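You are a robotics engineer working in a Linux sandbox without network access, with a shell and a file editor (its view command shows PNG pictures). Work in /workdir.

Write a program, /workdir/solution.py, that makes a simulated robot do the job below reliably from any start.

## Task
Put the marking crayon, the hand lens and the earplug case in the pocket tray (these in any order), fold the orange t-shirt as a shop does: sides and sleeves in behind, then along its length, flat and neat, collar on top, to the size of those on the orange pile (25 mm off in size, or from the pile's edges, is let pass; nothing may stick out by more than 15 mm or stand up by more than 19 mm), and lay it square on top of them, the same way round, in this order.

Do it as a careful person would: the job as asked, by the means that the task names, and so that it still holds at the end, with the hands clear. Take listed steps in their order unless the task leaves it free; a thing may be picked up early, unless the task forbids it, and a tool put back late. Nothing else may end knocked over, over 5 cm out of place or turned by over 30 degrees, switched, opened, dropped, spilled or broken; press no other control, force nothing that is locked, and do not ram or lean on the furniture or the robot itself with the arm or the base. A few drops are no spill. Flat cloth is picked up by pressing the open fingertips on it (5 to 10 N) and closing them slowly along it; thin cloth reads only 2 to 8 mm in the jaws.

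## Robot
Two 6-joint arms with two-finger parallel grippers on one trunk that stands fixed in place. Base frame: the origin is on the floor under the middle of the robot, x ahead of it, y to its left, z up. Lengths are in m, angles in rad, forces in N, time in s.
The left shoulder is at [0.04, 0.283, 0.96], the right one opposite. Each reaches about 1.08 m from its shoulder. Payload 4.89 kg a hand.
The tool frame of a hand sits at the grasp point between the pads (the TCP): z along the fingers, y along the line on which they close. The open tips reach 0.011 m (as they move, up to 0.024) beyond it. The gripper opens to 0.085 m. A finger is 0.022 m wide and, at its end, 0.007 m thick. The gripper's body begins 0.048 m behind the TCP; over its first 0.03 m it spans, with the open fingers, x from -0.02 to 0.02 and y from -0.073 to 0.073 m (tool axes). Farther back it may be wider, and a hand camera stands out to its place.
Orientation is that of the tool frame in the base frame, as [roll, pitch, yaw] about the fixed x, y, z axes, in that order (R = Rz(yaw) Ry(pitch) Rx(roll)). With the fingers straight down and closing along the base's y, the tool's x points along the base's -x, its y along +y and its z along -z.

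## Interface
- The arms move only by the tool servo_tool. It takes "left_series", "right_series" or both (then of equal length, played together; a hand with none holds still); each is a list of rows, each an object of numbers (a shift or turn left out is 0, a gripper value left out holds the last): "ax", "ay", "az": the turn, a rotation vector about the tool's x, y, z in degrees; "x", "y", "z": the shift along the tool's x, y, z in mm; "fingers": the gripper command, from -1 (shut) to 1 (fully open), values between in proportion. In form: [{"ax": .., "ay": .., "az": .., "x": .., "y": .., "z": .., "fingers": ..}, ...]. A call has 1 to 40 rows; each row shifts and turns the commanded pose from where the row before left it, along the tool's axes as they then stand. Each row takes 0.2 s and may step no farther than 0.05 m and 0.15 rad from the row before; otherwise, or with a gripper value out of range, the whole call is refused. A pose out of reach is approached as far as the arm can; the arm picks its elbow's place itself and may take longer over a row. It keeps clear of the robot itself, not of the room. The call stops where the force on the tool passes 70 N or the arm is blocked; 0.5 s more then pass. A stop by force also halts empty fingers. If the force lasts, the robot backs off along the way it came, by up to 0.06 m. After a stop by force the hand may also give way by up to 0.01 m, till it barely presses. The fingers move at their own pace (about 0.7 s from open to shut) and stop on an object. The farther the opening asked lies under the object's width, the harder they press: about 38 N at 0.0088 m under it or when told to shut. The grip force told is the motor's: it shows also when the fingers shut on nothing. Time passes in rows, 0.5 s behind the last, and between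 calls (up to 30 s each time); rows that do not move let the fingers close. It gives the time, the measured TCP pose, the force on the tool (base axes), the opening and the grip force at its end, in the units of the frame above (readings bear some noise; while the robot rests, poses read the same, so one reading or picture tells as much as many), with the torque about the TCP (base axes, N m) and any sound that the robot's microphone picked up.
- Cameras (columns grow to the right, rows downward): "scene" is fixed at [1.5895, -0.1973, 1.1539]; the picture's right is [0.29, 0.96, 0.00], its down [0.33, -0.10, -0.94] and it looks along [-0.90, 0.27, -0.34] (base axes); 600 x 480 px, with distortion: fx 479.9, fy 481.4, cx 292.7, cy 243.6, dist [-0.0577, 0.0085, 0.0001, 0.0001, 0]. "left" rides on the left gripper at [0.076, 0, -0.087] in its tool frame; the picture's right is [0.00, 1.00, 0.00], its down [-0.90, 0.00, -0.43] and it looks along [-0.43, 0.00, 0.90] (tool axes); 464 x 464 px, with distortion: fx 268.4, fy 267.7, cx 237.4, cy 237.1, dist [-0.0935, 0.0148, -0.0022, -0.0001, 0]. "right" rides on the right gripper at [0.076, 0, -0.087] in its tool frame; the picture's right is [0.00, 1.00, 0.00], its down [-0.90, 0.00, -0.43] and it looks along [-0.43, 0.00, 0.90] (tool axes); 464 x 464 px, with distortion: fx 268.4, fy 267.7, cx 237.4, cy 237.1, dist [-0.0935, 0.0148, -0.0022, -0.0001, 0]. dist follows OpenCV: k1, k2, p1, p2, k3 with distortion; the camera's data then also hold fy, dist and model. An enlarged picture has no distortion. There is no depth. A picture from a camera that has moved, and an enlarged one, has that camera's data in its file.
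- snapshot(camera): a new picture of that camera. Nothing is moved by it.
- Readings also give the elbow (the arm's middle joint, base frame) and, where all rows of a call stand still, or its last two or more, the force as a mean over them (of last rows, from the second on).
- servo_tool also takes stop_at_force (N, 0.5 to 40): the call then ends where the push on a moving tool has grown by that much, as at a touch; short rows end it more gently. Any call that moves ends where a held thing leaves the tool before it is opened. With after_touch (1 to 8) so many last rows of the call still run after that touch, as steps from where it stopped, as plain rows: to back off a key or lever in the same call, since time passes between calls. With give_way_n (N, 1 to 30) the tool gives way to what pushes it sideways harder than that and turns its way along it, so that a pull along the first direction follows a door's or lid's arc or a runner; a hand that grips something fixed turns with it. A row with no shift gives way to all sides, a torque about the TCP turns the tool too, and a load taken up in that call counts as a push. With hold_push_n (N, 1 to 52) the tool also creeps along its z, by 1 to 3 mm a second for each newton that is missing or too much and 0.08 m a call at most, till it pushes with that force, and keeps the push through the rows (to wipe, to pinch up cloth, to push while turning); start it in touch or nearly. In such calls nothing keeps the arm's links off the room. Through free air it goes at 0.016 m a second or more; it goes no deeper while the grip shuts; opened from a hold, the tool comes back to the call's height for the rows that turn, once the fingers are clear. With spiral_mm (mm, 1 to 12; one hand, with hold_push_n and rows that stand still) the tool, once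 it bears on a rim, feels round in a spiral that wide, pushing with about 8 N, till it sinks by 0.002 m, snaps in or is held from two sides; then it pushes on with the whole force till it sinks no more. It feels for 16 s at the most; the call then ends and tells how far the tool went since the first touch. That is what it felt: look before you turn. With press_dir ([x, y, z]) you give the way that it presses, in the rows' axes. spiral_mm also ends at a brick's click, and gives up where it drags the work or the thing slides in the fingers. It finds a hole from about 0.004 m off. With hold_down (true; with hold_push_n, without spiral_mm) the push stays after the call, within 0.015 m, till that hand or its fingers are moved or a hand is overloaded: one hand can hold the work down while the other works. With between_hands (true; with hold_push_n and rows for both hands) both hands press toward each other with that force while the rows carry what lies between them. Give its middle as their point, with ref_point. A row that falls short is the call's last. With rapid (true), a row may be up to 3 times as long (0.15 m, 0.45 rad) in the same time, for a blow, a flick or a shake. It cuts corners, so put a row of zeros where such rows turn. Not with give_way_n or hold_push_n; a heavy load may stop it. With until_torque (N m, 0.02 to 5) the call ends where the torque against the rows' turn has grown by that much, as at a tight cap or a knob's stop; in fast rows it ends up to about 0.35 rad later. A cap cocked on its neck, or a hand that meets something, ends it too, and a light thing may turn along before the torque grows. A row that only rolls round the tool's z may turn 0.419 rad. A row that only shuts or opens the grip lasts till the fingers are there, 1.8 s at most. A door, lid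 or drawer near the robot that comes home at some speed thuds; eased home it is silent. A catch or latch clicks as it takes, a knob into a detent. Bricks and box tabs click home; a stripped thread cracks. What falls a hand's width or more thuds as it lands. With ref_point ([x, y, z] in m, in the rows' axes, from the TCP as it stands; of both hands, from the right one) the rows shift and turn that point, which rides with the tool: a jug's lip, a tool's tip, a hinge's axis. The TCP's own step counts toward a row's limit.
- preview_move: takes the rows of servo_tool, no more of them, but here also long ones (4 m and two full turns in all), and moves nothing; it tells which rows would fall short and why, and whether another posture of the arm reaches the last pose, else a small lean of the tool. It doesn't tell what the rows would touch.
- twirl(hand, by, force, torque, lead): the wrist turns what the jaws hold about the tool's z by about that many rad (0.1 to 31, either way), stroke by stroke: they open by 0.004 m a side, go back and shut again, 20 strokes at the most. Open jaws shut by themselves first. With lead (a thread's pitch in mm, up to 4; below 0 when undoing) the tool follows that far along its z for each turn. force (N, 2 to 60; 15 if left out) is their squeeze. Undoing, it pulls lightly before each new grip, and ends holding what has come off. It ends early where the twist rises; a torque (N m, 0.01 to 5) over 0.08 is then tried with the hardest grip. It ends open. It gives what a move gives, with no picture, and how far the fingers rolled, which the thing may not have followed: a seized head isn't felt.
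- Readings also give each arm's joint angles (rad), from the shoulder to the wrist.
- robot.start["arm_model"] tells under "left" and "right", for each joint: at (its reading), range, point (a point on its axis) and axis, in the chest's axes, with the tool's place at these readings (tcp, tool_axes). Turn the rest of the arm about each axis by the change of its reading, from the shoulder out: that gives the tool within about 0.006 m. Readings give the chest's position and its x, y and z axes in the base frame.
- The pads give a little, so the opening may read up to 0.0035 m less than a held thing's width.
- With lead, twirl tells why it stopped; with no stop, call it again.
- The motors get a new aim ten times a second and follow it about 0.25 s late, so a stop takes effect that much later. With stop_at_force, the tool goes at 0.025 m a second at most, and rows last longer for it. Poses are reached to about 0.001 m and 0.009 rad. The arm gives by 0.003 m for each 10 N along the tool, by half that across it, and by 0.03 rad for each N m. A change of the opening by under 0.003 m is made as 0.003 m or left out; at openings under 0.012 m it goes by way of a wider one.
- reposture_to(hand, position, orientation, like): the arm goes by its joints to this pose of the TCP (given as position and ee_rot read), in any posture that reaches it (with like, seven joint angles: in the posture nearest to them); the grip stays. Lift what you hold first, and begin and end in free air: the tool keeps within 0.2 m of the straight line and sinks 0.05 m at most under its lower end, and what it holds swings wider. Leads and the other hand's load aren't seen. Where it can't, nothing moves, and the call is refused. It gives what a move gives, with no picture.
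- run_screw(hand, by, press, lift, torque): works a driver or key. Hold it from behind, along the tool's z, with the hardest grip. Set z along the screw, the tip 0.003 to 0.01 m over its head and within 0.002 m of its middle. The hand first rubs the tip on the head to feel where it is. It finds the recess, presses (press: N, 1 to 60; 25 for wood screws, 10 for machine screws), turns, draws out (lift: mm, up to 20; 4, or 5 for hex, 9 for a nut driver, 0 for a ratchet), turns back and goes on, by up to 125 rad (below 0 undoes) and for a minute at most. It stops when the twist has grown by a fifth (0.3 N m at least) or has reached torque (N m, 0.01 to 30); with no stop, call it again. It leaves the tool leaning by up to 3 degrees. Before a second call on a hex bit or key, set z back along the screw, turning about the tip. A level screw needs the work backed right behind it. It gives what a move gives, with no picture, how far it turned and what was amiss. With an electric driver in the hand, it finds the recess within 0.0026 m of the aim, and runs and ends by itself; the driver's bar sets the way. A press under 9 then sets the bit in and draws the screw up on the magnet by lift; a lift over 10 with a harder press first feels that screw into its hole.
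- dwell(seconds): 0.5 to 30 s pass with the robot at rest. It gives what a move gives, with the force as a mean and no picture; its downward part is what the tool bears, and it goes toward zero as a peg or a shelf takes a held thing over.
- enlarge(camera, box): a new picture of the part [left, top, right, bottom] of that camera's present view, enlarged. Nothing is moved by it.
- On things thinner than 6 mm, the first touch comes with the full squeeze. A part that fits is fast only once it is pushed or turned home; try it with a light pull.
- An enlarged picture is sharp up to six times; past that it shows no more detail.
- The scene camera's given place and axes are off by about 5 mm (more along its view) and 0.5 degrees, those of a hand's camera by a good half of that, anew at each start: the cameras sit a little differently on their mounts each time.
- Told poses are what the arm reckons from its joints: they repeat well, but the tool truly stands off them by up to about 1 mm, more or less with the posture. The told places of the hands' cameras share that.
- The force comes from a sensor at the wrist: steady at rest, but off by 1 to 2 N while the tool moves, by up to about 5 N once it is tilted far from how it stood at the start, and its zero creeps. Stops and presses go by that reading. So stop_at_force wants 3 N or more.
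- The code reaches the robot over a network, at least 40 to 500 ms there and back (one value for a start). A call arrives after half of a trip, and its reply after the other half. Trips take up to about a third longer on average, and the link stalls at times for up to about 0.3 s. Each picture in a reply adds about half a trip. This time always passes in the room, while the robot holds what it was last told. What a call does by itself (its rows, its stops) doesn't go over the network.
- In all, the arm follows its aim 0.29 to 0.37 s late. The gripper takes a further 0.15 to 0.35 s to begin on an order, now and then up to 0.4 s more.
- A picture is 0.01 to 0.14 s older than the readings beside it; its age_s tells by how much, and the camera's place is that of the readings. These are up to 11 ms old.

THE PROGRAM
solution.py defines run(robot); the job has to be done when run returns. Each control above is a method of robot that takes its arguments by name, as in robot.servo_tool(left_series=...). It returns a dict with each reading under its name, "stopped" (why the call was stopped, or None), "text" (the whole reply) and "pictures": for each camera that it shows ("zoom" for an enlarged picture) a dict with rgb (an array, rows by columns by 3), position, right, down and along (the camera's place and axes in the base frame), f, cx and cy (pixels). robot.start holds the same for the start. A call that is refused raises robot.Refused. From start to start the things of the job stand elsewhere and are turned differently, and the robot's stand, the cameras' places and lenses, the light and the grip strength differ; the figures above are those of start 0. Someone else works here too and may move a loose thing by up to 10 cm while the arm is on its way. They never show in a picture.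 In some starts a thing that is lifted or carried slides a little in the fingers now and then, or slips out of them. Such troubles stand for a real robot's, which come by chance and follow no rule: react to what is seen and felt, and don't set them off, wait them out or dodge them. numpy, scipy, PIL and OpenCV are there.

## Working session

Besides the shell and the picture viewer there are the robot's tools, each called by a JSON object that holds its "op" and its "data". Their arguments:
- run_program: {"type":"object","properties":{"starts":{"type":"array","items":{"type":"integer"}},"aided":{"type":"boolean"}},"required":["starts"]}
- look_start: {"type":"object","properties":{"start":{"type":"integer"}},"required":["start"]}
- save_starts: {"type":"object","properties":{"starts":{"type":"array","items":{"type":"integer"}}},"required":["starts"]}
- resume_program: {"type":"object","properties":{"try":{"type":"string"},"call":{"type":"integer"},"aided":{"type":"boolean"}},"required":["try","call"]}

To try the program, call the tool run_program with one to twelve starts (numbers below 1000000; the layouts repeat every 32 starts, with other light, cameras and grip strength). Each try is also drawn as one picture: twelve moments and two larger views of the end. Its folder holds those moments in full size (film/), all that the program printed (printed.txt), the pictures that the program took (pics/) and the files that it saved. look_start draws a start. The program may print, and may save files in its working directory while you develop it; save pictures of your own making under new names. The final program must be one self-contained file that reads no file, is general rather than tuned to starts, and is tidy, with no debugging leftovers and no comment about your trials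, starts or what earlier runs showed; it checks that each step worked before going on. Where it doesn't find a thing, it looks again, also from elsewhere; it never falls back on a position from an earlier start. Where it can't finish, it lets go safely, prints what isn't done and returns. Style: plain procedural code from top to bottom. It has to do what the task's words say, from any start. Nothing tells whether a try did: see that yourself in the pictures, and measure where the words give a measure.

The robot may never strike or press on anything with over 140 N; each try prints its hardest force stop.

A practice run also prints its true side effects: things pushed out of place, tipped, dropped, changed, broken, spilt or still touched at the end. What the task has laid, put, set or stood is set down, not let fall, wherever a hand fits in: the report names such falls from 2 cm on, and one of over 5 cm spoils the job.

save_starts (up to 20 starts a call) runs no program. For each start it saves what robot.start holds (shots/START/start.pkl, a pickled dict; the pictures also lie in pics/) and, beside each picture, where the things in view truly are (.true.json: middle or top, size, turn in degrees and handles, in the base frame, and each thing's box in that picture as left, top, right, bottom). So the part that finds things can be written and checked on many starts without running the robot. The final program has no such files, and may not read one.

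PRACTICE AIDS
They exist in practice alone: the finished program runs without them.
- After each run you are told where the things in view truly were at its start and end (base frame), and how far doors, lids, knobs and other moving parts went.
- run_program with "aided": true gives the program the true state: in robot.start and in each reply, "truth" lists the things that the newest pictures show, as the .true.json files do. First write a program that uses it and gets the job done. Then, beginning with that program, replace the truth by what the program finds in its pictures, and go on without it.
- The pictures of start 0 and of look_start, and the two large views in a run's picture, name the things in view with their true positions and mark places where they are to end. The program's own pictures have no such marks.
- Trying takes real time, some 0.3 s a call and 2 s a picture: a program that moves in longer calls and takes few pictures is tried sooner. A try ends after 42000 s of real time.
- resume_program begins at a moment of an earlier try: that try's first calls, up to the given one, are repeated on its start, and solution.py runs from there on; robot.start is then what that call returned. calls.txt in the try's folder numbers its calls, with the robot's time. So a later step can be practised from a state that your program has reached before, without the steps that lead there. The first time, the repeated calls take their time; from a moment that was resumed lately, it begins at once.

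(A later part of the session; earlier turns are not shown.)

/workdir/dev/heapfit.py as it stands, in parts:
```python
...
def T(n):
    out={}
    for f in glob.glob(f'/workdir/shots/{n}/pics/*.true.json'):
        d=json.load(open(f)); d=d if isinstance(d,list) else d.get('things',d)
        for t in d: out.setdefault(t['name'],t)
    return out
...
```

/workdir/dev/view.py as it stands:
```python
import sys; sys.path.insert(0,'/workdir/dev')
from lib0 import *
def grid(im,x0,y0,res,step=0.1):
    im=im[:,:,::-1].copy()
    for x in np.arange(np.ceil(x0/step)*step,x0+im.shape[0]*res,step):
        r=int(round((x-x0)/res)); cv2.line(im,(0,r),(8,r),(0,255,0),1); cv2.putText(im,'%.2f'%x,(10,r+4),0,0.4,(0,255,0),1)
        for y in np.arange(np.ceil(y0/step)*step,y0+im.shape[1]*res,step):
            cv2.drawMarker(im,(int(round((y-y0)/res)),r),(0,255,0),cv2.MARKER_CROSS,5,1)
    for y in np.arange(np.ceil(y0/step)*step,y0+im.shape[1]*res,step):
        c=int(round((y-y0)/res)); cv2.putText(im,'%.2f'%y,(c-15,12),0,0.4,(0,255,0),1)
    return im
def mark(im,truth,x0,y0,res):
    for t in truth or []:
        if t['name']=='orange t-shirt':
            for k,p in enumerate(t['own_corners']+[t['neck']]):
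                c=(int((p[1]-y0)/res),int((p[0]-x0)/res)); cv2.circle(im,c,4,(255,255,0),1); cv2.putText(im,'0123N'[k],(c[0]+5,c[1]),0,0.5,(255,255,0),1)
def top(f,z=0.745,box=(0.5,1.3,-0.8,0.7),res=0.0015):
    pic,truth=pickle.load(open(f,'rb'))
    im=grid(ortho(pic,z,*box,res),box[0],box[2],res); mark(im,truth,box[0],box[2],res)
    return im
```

View /workdir/tmp/a.png

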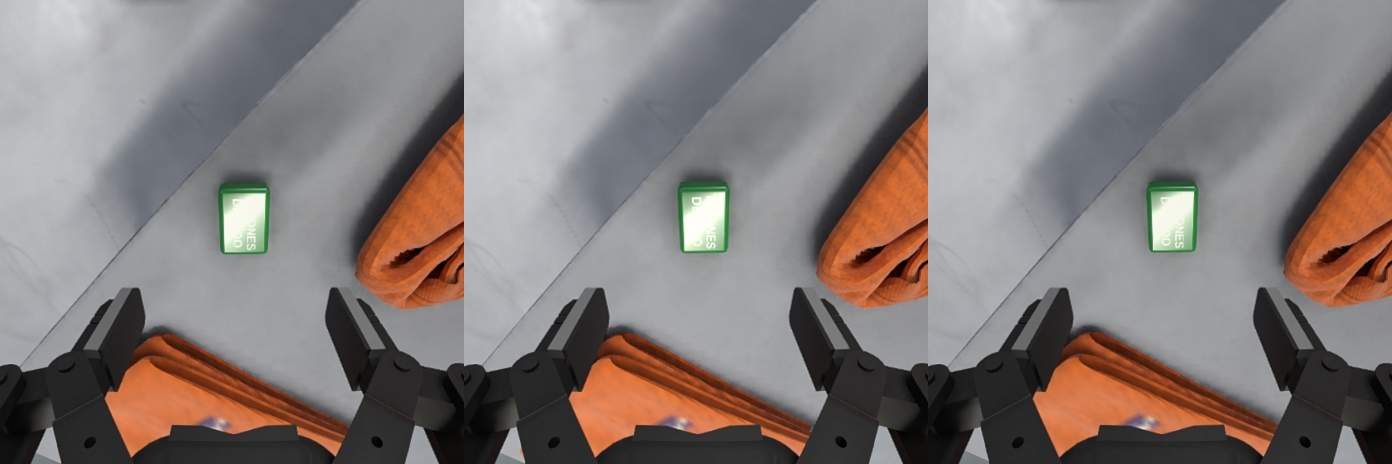

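```bash
cd /workdir && for s in 0 135 202 235 33 66 101 169 268 301 334 367; do echo "== $s $(head -1 runs/012_start$s/log.txt | cut -c9-60)"; awk '/ lack /{f=1} /\] A l/{exit} f' runs/012_start$s/log.txt | grep -a -E "\] (held|down|taut|Ahang|STOP)" | sed -E 's/\[\[.*//; s/^\[[0-9]+\|//' | cut -c1-170; done; grep -n "def pinch" -A32 src/x1.py; grep -n "0.715" -B3 -A22 src/x1.py src/x2.py | head -60
```

```text
== 0 0 {'corner': (0, 0), 'cyaw': 0, 'drag': 0.0, 'turn':
235.8] down l [0.812 0.261 0.769] F[-1.1, 0.2, 7.3] g28.0/2 | r [ 0.712 -0.131  0.782] F[-0.1, -0.1, 0.4] g40.3/0
240.0] held l [0.812 0.261 0.788] F[0.5, 0.1, -0.9] g4.5/5 | r [ 0.712 -0.131  0.804] F[0.0, -0.5, -0.5] g7.6/27
244.5] STOP stopped in row 17 (left hand): the held thing left the tool; the commanded pose is now the measured one l [0.452 0.221 1.203] F[0.3, 0.2, -0.4] g0.0/12 | r [ 
== 135 4 {'corner': (0.004, -0.004), 'cyaw': 0, 'drag': 0.0
271.4] down l [0.811 0.146 0.769] F[-0.7, 0.1, 6.3] g28.9/1 | r [ 0.71  -0.236  0.782] F[0.1, -0.4, 1.7] g40.1/1
275.0] held l [0.811 0.146 0.788] F[-0.2, -0.2, -0.2] g4.1/6 | r [ 0.709 -0.236  0.804] F[0.0, -0.3, -0.2] g6.1/40
279.2] STOP stopped in row 17 (left hand): the held thing left the tool; the commanded pose is now the measured one l [0.455 0.125 1.203] F[-0.3, -0.6, 0.2] g0.0/1 | r [ 
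== 202 6 {'corner': (0, 0), 'cyaw': 0, 'drag': 0.0, 'turn':
165.8] down l [0.876 0.304 0.769] F[-0.8, -1.6, 7.3] g28.8/1 | r [ 0.76  -0.085  0.782] F[-0.2, 0.2, 1.0] g40.0/0
170.6] held l [0.876 0.305 0.788] F[0.7, -0.5, 0.5] g3.6/5 | r [ 0.761 -0.085  0.804] F[0.1, 0.4, -0.4] g8.4/23
174.9] STOP stopped in row 17 (left hand): the held thing left the tool; the commanded pose is now the measured one l [0.451 0.272 1.204] F[0.4, -0.5, 0.8] g0.0/26 | r [ 
== 235 7 {'corner': (0.004, -0.004), 'cyaw': 0, 'drag': 0.0
281.3] down l [0.814 0.208 0.767] F[-1.1, -0.6, 5.3] g28.5/1 | r [ 0.694 -0.176  0.782] F[-0.4, -0.1, 0.4] g40.2/0
286.1] held l [0.814 0.208 0.788] F[-0.2, 0.4, -0.9] g3.9/7 | r [ 0.695 -0.176  0.804] F[-0.2, -0.2, -0.4] g8.2/28
290.6] taut 0.504 7.15
290.6] Ahang l [0.455 0.187 1.203] F[0.5, -7.2, -0.7] g3.9/6 | r [ 0.453 -0.311  1.203] F[0.2, 7.1, -0.7] g8.2/27 
293.3] STOP stopped in row 6 (left hand): the held thing left the tool; the commanded pose is now the measured one l [0.463 0.201 0.989] F[-0.1, -0.1, 0.4] g0.0/33 | r [ 
== 33 1 {'corner': (0.004, -0.004), 'cyaw': 0, 'drag': 0.0
241.0] down l [0.855 0.313 0.768] F[-1.0, -0.5, 5.3] g28.3/1 | r [ 0.734 -0.075  0.783] F[-0.2, 0.0, 0.5] g40.3/0
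245.9] held l [0.855 0.313 0.788] F[0.4, 1.0, -0.8] g3.1/44 | r [ 0.734 -0.075  0.804] F[0.1, 0.5, -0.8] g7.9/43
251.7] taut 0.504 9.15
251.7] Ahang l [0.452 0.292 1.204] F[0.5, -8.8, -1.1] g3.1/44 | r [ 0.452 -0.206  1.204] F[0.1, 9.5, -0.7] g7.7/44 
== 66 2 {'corner': (0, 0), 'cyaw': -35, 'drag': 0.0, 'turn
221.7] down l [0.936 0.264 0.768] F[-0.1, -1.1, 6.8] g28.3/0 | r [ 0.764 -0.1    0.783] F[-0.4, -0.3, 0.5] g40.3/0
227.6] held l [0.936 0.265 0.787] F[0.2, 0.1, -0.7] g4.5/7 | r [ 0.765 -0.1    0.803] F[-0.5, -0.6, -0.2] g7.6/25
233.8] taut 0.504 2.6
233.8] Ahang l [0.452 0.286 1.204] F[-0.4, -3.0, -0.6] g4.5/8 | r [ 0.45  -0.216  1.204] F[-0.3, 2.2, -0.5] g6.4/22 
== 101 3 {'corner': (0, 0), 'cyaw': 0, 'drag': 0.06, 'turn'
127.7] down l [0.831 0.547 0.769] F[-0.9, -0.8, 5.9] g28.4/1 | r [0.726 0.158 0.782] F[-0.3, -0.4, 0.4] g40.4/0
136.2] held l [0.831 0.548 0.787] F[0.3, 0.4, -0.3] g3.2/22 | r [0.726 0.159 0.803] F[-0.2, 0.2, -1.3] g9.6/21
140.5] taut 0.504 9.7
140.5] Ahang l [0.453 0.561 1.203] F[0.1, -10.1, -1.4] g3.2/22 | r [0.453 0.063 1.203] F[-0.1, 9.3, -1.3] g8.4/19 
== 169 5 {'corner': (0, 0), 'cyaw': -35, 'drag': 0.06, 'tur
304.2] down l [0.859 0.248 0.769] F[-0.2, -0.4, 7.8] g28.3/0 | r [ 0.75  -0.132  0.783] F[-1.1, 1.0, 0.5] g40.0/0
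309.1] held l [0.859 0.249 0.788] F[-0.2, 0.2, 0.3] g2.9/44 | r [ 0.75  -0.132  0.804] F[-0.1, 0.7, -1.4] g8.3/31
313.8] taut 0.504 13.05
313.8] Ahang l [0.449 0.226 1.203] F[0.7, -12.6, -0.7] g2.9/44 | r [ 0.452 -0.274  1.204] F[-0.7, 13.5, -1.3] g8.1/29 
== 268 8 {'corner': (0, 0), 'cyaw': -35, 'drag': 0.0, 'turn
174.8] down l [0.832 0.246 0.769] F[0.0, 0.9, 5.7] g28.4/1 | r [ 0.724 -0.138  0.782] F[0.6, -0.3, 1.4] g40.0/0
181.2] held l [0.832 0.246 0.788] F[-0.4, 0.5, 0.0] g3.2/45 | r [ 0.724 -0.138  0.802] F[1.0, -0.2, -1.0] g8.3/45
186.2] taut 0.504 12.9
186.2] Ahang l [0.452 0.232 1.205] F[0.6, -12.5, 0.3] g3.6/45 | r [ 0.449 -0.265  1.203] F[0.9, 13.3, -0.5] g8.3/45 
== 301 9 {'corner': (0, 0), 'cyaw': 0, 'drag': 0.06, 'turn'
216.1] down l [0.83  0.264 0.769] F[-0.9, 0.1, 7.1] g28.0/0 | r [ 0.724 -0.122  0.783] F[-0.3, -0.1, 0.7] g39.6/0
220.8] held l [0.83  0.264 0.787] F[-0.9, -0.1, -0.7] g3.2/40 | r [ 0.725 -0.122  0.803] F[-0.7, -0.1, -0.6] g7.2/28
225.7] taut 0.504 8.95
225.7] Ahang l [0.454 0.229 1.205] F[-0.1, -8.6, -1.6] g3.2/39 | r [ 0.452 -0.271  1.204] F[0.1, 9.3, -1.6] g6.8/27 
== 334 10 {'corner': (0.004, -0.004), 'cyaw': 0, 'drag': 0.
98.7] down l [0.806 0.356 0.767] F[-0.2, -0.8, 5.5] g28.5/0 | r [ 0.71  -0.038  0.782] F[0.3, 0.1, 0.8] g40.3/0
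104.5] held l [0.806 0.357 0.788] F[-0.9, 0.2, -0.3] g2.3/22 | r [ 0.71  -0.038  0.804] F[0.2, 0.0, -0.4] g9.5/22
108.6] taut 0.504 7.85
108.6] Ahang l [0.452 0.35  1.203] F[-0.7, -7.4, -0.1] g2.3/22 | r [ 0.454 -0.149  1.204] F[0.5, 8.3, -0.9] g9.1/22 
== 367 11 {'corner': (0, 0), 'cyaw': -35, 'drag': 0.06, 'tu
240.6] down l [0.831 0.273 0.768] F[-1.3, 0.2, 6.6] g28.3/0 | r [ 0.747 -0.126  0.783] F[-0.1, 0.3, 0.3] g40.3/0
246.0] held l [0.83  0.273 0.788] F[-0.2, 0.5, 0.3] g3.2/34 | r [ 0.746 -0.126  0.803] F[-0.2, -0.3, -1.1] g6.1/34
251.2] taut 0.504 8.25
251.2] Ahang l [0.455 0.215 1.203] F[0.1, -8.1, -0.3] g3.2/34 | r [ 0.456 -0.286  1.203] F[0.3, 8.4, -1.5] g6.1/34 
25:def pinch(spots, yaws, gap=0.04, press=7, thick=0.005):
26-    poses = {h: tips_at(h, spots[h], thick + 0.003, yaws[h], gap=gap, toward=square_to_jaws(h, spots[h], yaws[h])) for h in spots}
27-    travel({h: at_height(p, p[2] + 0.04) for h, p in poses.items()}, {h: gap for h in poses})
28-    move({h: [p] for h, p in poses.items()}, 0.025)
29-    if press:
30-        play({h: [where(h)] * 3 for h in poses}, hold_push_n=press)
31-    log("down", st())
32-    if gap > 0.05:
33-        play({h: [where(h)] for h in poses}, {h: 0 for h in poses}, hold_push_n=press)
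34-    else:
35-        set_gaps({h: 0 for h in poses})
36-    log("shut", st())
37-    up = {h: [at_height(where(h), where(h)[2] + d) for d in (0.008, 0.018, 0.019, 0.02, 0.021, 0.022)] for h in poses}
38-    play(up, {h: [0, 0, 0.0034, 0.0034, 0, 0] for h in poses})
39-    log("held", st())
40-
41-
42-def let_go(outward, wipe=0.02):
43-    hands = list(outward)
44-    play({h: [at_height(where(h), where(h)[2] + d) for d in (0.0005, 0.001, 0.0015, 0.002)] for h in hands}, {h: 0.03 for h in hands})
45-    move({h: [where(h) + np.r_[wipe * outward[h], 0.012, 0, 0, 0], where(h) + np.r_[wipe * outward[h], 0.06, 0, 0, 0]] for h in hands}, 0.03)
46-
47-
48-def survey(tag, yc=-0.05):
49-    travel({h: make_pose((0.66, yc + 0.2 * SIDE[h]), 1.22, 0, (12, 0)) for h in HANDS}, {h: FULL_GAP for h in HANDS})
50-    state["tag"] = tag
51-    views = [top_view(picture(h), TABLE + 0.006) for h in HANDS]
52-    left = views[0]["seen"] & ((views[0]["y"] > yc) | ~views[1]["seen"])
53-    view = {k: np.where(left[..., None] if k == "rgb" else left, views[0][k], views[1][k]) if k != "res" else views[0][k] for k in views[0]}
54-    mask = coloured(view, "orange") & ~covers(view, state["pile"], 0.03) & (view["x"] < 1.2)
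55-    shirt = blobs(view, opened(view, closed(view, mask, 0.008), 0.008), 0.0)[0]
56-    cv2.imwrite(tag + ".png", np.clip(view["rgb"][..., ::-1] * 170, 0, 255).astype(np.uint8))
57-    film(tag)
src/x1.py-93-        move({"right": [at_height(p, 0.86), at_height(q, 0.86), q]}, 0.11, rapid=True); set_gaps({"right": 0.06})
src/x1.py-94-    # cycle 1
src/x1.py-95-    Y = dict(left=-90, right=90)
src/x1.py:96:    poses = dict(left=make_pose((0.803, 0.255), 0.7655, -90), right=make_pose((0.715, -0.14), 0.782, 90))
src/x1.py-97-    travel({h: at_height(p, 0.85) for h, p in poses.items()}, {h: 0.04 for h in poses})
src/x1.py-98-    for t in (state["robot"].snapshot(camera="right").get("truth") or []):
src/x1.py-99-        if t["name"].startswith("folded") and "centre" in t:
src/x1.py-100-            pile.update(centre=np.array(t["centre"][:2]), heading=wrap(t["yaw"] + 90, 180)); log(pile)
src/x1.py-101-    move({h: [p] for h, p in poses.items()}, 0.025)
src/x1.py-102-    set_gaps({h: 0 for h in poses})
src/x1.py-103-    play({h: [at_height(where(h), where(h)[2] + d) for d in (0.008, 0.018, 0.019, 0.02, 0.021, 0.022)] for h in poses}, {h: [0, 0, 0.0034, 0.0034, 0, 0] for h in poses})
src/x1.py-104-    log("held", st())
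src/x1.py-105-    ys = dict(left=0.245, right=-0.28)
src/x1.py-106-    move({h: [at_height(poses[h], 0.92), make_pose((0.62, ys[h]), 1.26, Y[h]), make_pose((0.44, ys[h]), 1.2, Y[h])] for h in HANDS})
src/x1.py-107-    film("c1hang")
src/x1.py-108-    move({h: [make_pose((0.45, ys[h]), 0.86, Y[h]), make_pose((0.6, ys[h]), 0.81, Y[h]), tips_at(h, (0.85, ys[h]), 0.025, Y[h], toward=0), tips_at(h, (1.0, ys[h]), 0.008, Y[h], toward=0)] for h in HANDS})
src/x1.py-109-    film("c1laid")
src/x1.py-110-    let_go({h: unit(0) for h in HANDS}, 0.005)
src/x1.py-111-    pts = survey("A")
src/x1.py-112-    # cycle 2: near tuck
src/x1.py-113-    hem = pts[:, 1].max()
src/x1.py-114-    normal, offset = edge_line(pts, 180, -hem + 0.04, -hem + 0.34)
src/x1.py-115-    a, b = ends_of(pts, normal, offset - 0.062, 0.017)
src/x1.py-116-    spots = dict(left=a, right=b); log("near line", normal, offset, a, b)
src/x1.py-117-    yaws = {h: Y[h] + wrap(normal - 180) for h in HANDS}
src/x1.py-118-    pinch(spots, yaws, V["gap"], V["press"])
```

```bash
cd /workdir && cat dev/fake.py | head -150; cat dev/caps.py; python3 - <<'E'
import sys; sys.path.insert(0,'/workdir/dev')
from heapfit import *
for n in range(32):
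    t=T(n).get('pocket tray'); 
    if not t: print(n,'?'); continue
    c=t.get('centre') or t.get('top'); a=np.radians(t['yaw']); s=sorted(t['size'][:2])
    print(n,np.round(c[:2],2),round(t['yaw']),round(c[1]-abs(np.sin(a))*0.0725-abs(np.cos(a))*0.113,3), 'E' if n in (4,6,17,18,28) else '',end=' | ')
E
```

```text
"""offline stand-in: python3 dev/fake.py START...  (runs solution.py in tmp/fake_startN; checks rows, reach, arm clearance)"""
import sys,os,pickle,numpy as np,cv2,shutil,glob
from scipy.spatial.transform import Rotation as Rot
sys.path.insert(0,'/workdir/dev')
from lib0 import ray
import caps
from heapfit import fit,T
class Refused(Exception): pass
def rect(c,l,w,h):
    a=np.radians(h); R=np.array([[np.cos(a),np.sin(a)],[-np.sin(a),np.cos(a)]])
    return np.array(c)+np.array([[-l,-w],[-l,w],[l,w],[l,-w]])/2@R
HEAP=[(.74,-.255),(.70,-.25),(.63,.02),(.645,.04),(.64,.27),(.775,.27),(.80,.283),(.825,.26),(.82,.22),(.875,.14),(.845,-.08),(.79,-.24)]
OR=(200,95,40)
class Fake:
    Refused=Refused
    def __init__(s,n):
        st=s.start=pickle.load(open(f'/workdir/shots/{n}/start.pkl','rb')); s.t=0; s.calls=0; s.worst=(9,); s.bad=[]
        s.p={h:np.array(st[h+'_position'],float) for h in('left','right')}
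        s.R={h:Rot.from_euler('xyz',st[h+'_ee_rot']).as_matrix() for h in s.p}; s.g={h:.085 for h in s.p}; s.held={}
        t=T(n); s.heap=fit(n)[0](HEAP); s.edge=.63 if n in(4,6,17,18,28) else .58; c=t['orange t-shirt']['centre']
        q=t.get('pocket tray',dict(top=(.8,.7),yaw=-90)); s.tray=rect(q['top'][:2],.14,.22,q['yaw'])
        s.pile=np.array([{0:.84,6:.96,14:.89}.get(n,c[0]+.06),c[1]-.575]); s.ph=(n*7)%20-10
        s.items={k:[np.array(t[k]['centre'][:2]),t[k]['yaw']+(0 if k=='earplug case' else 90)] for k in('marking crayon','earplug case','hand lens')}
    def rep(s,**k):
        r=dict(time=s.t,stopped=None,text='',pictures={}); s.calls+=1
        for h in s.p:
            r.update({h+'_position':list(s.p[h]),h+'_ee_rot':list(Rot.from_matrix(s.R[h]).as_euler('xyz')),h+'_wrist_force':[0,-3*caps.SIDE[h],0],h+'_torque':[0,0,0],h+'_finger_gap':max(s.g[h]+(.009 if h in s.held else 0),.005),h+'_grip_force':30})
        r.update(k); return r
    def pose(s,h): return caps.pose_of(s.p[h],s.R[h])
    def servo_tool(s,left_series=None,right_series=None,**o):
        S={h:r for h,r in(('left',left_series),('right',right_series)) if r is not None}; n={len(r) for r in S.values()}
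        assert len(n)==1 and 1<=max(n)<=40; k=3 if o.get('rapid') else 1; tag=G['state'].get('tag')
        for i in range(max(n)):
            for h,rows in S.items():
                r=rows[i]; d=np.array([r.get(a,0) for a in'xyz'])/1e3; w=np.radians([r.get('a'+a,0) for a in'xyz'])
                if np.linalg.norm(d)>.05*k or np.linalg.norm(w)>.15*k: raise Refused('row too long %s %s'%(d,w))
                a=s.pose(h); step=s.R[h]@d; s.p[h]=s.p[h]+step; s.R[h]=s.R[h]@Rot.from_rotvec(w).as_matrix(); b=s.pose(h)
                if not caps.reachable(h,b,-0.004): s.bad.append((tag,h,np.round(b,2).tolist()))
                tip=b[:2]+.02*s.R[h][:2,2]
                if h in s.held: it=s.items[s.held[h]]; it[0]=b[:2]+caps.turned(it[0]-a[:2],b[3]-a[3]); it[1]+=b[3]-a[3]
                elif 'hold_push_n' in o and s.g[h]>.08: s.pile+=step[:2]
                elif 'hold_push_n' in o and s.g[h]<.001:
                    for it in s.items.values():
                        if np.linalg.norm(it[0]-tip)<.03: it[0]=it[0]+step[:2]
                elif s.g[h]>.08 and b[2]<.78 and np.abs(caps.turned(tip-s.pile,-s.ph))[0]<.187 and np.abs(caps.turned(tip-s.pile,-s.ph))[1]<.147: s.pile+=step[:2]
                if 'fingers' in r:
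                    assert -1<=r['fingers']<=1; g=(r['fingers']+1)/2*.085
                    if g>s.g[h]: s.held.pop(h,0)
                    elif 0<g<s.g[h]-.015 and b[2]<.775 and tag=='I':
                        for k2,it in s.items.items():
                            if np.linalg.norm(it[0]-tip)<.035: s.held[h]=k2
                    s.g[h]=g
            c=caps.clearance(s.pose('left'),s.pose('right'))
            if c<s.worst[0]: s.worst=(round(c,3),tag)
        s.t+=.2*max(n)+.7
        return s.rep(stopped='as much as was asked') if o.get('stop_at_force')==3 else s.rep()
    def dwell(s,seconds): s.t+=seconds; return s.rep()
    def snapshot(s,camera):
        pic=dict(s.start['pictures'][camera]); s.t+=.3
        if camera!='scene':
            p,R=s.p[camera],s.R[camera]; S=G['state']; tag=S.get('tag','I'); e=s.edge
            pic.update(position=p+R@[.076,0,-.087],right=R@[0,1,0],down=R@[-.903,0,-.43],along=R@[-.43,0,.903])
            im=np.full((464,464,3),150,np.uint8)
            def poly(P,z,col):
                P=np.array(P); P=np.concatenate([np.linspace(a,b,12,endpoint=False) for a,b in zip(P,np.roll(P,-1,0))])
                u,v,_,_=G['project'](pic,np.c_[P,np.full(len(P),z)]); cv2.fillPoly(im,[np.round(np.clip(np.c_[u,v],-3000,3000)*8).astype(np.int32)],col,cv2.LINE_AA,3)
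            poly(rect((e-.1,p[1]),.2,1.1,0),.74,(175,175,175)); poly(s.tray,.766,(50,85,170)); poly(rect(s.pile,.363,.283,s.ph),.772,OR)
            yt=min(s.tray[:,1].min(),.62); y=yt-.36
            if tag in('I','H',''): poly(s.heap,.75,OR)
            elif tag=='A': poly(rect((e+.21,y),.42,.67,1),.746,OR); poly(rect((e+.23,y-.14),.186,.08,1),.746,(70,50,120))
            elif tag=='B': poly(rect((e+.17,y),.28,.68,-1),.746,OR); poly(rect((e+.17,y-.14),.186,.08,-1),.746,(70,50,120))
            elif tag in('D','P'): poly(rect((e+.21,min(.07,yt-.16)),.36,.28,1),.754,OR)
            for k,(c,h) in s.items.items():
                if k=='hand lens': poly(rect(c+.007*caps.unit(h),.04,.023,h),.752,(215,215,215)); poly([c-.018*caps.unit(h)+.012*caps.unit(a) for a in range(0,360,30)],.752,(25,25,25))
                else: poly(rect(c,*G['ITEMS'][k],h),.752,(220,190,30) if k[0]=='m' else (30,140,60))
            pic['rgb']=im
        return s.rep(pictures={camera:pic})
for n in map(int,sys.argv[1:]):
    d=f'/workdir/tmp/fake_start{n}'; shutil.rmtree(d,ignore_errors=True); os.makedirs(d); os.chdir(d)
    G={}; exec(compile(open('/workdir/solution.py').read(),'solution.py','exec'),G)
    r=Fake(n%32); G['run'](r); L=open('log.txt').read()
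    print(n,'sim %.0f s, %d calls, clear'%(r.t,r.calls),r.worst,'unreach',len(r.bad),r.bad[:1],'slides',L.count('slide'),'looks',L.count('] items'),L[L.index('FAIL'):][-620:-250] if 'FAIL' in L else '')
    for f in glob.glob('*.pkl'): os.remove(f)
import numpy as np
G={}; exec(open('/workdir/src/a_base.py').read(),G); globals().update({k:v for k,v in G.items() if not k.startswith('__')})
def balls(hand,pose):
    axes=axes_of(pose); base=np.array([0.06,0.42*SIDE[hand],0.96]); offset=-0.133*SIDE[hand]
    wrist=pose[:3]-0.242*axes[:,2]; w=wrist-base; radius=np.hypot(w[0],w[1])
    across=np.r_[unit(heading(w)-np.degrees(np.arcsin(offset/radius))+90),0]
    outward=np.cross(axes[:,2],across); outward/=np.linalg.norm(outward)
    w2=wrist-0.1*outward; fe=w2-offset*across
    d=fe-base; L=min(np.linalg.norm(d),0.8169); a=(0.425**2-0.392**2+L*L)/(2*L); u=d/np.linalg.norm(d)
    up=np.cross(u,across); up*=np.sign(up[2]); elbow=base+a*u+np.sqrt(max(0.425**2-a*a,0))*up
    S=[(pose[:3]+0.02*axes[:,2],pose[:3]-0.05*axes[:,2],0.02),(pose[:3]-0.07*axes[:,2],wrist-0.02*axes[:,2],0.042),
       (pose[:3]+axes@[0.076,0,-0.087],pose[:3]+axes@[0.076,0,-0.12],0.025),(wrist+0.02*outward,w2,0.042),(w2,fe,0.042),(fe,elbow,0.042)]
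    return np.array([np.r_[p+(q-p)*t,r,i] for i,(p,q,r) in enumerate(S) for t in np.linspace(0,1,12)])
def clearance(l,r,why=False):
    A,B=balls('left',l),balls('right',r)
    D=np.linalg.norm(A[:,None,:3]-B[None,:,:3],axis=2)-A[:,None,3]-B[None,:,3]
    i,j=np.unravel_index(D.argmin(),D.shape)
    return (round(D.min(),3),int(A[i,4]),int(B[j,4])) if why else D.min()
if __name__=='__main__':
    import re
    for line in open('/workdir/runs/011_start0/log.txt'):
        m=re.match(r'\[\S+\] left (\S+) (\S+) (\S+) (\S+) \[(.*?)\] (.*)',line)
        if m:
            y,z,fl,nl=map(float,m.groups()[:4]); far=np.array(m.group(5).split(),float); k=re.search(r'\(row (\d+)',m.group(6)); k=int(k.group(1))-1 if k else 20
            print(y,z,fl,nl,k,clearance(far,make_pose((0.56+0.01*k,y),z,0,(nl,0)),True))
0 [0.78 0.38] -75 0.285  | 1 [0.79 0.44] -81 0.348  | 2 [0.79 0.45] -117 0.335  | 3 [0.72 0.2 ] -95 0.12  | 4 [0.83 0.27] -80 0.177 E | 5 ?
6 [0.82 0.39] -93 0.309 E | 7 [0.77 0.29] -74 0.192  | 8 [0.85 0.2 ] -88 0.124  | 9 [0.8 0.4] -66 0.285  | 10 [0.89 0.43] -73 0.325  | 11 [0.74 0.35] -69 0.239  | 12 [0.78 0.4 ] -68 0.29  | 13 [0.82 0.38] -101 0.285  | 14 [0.84 0.49] -83 0.406  | 15 [0.74 0.36] -82 0.27  | 16 [0.72 0.26] -95 0.176  | 17 [0.83 0.26] -77 0.169 E | 18 [0.87 0.29] -62 0.169 E | 19 [0.74 0.31] -80 0.215  | 20 [0.8  0.35] -89 0.274  | 21 [0.72 0.3 ] -91 0.229  | 22 [0.71 0.46] -89 0.381  | 23 [0.79 0.34] -76 0.241  | 24 [0.77 0.42] -94 0.339  | 25 [0.84 0.38] -97 0.297  | 26 [0.8  0.35] -77 0.251  | 27 [0.84 0.32] -102 0.225  | 28 [0.88 0.25] -69 0.138 E | 29 [0.88 0.38] -115 0.272  | 30 [0.76 0.33] -97 0.248  | 31 [0.83 0.39] -112 0.276  | 
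```

```bash
cd /workdir && python3 - <<'E'
import sys,pickle,cv2,numpy as np,glob
ims=[]
for f in ('012_start169/p001*','012_start169/p002*','012_start169/p*_A_left*','012_start169/p*_A_right*'):
    p,t=pickle.load(open(glob.glob('/workdir/runs/'+f)[0],'rb'))
    ims.append(p['rgb'][:,:,::-1])
cv2.imwrite('/workdir/tmp/a.png',np.hstack(ims))
E
```

```text
(no output)
```

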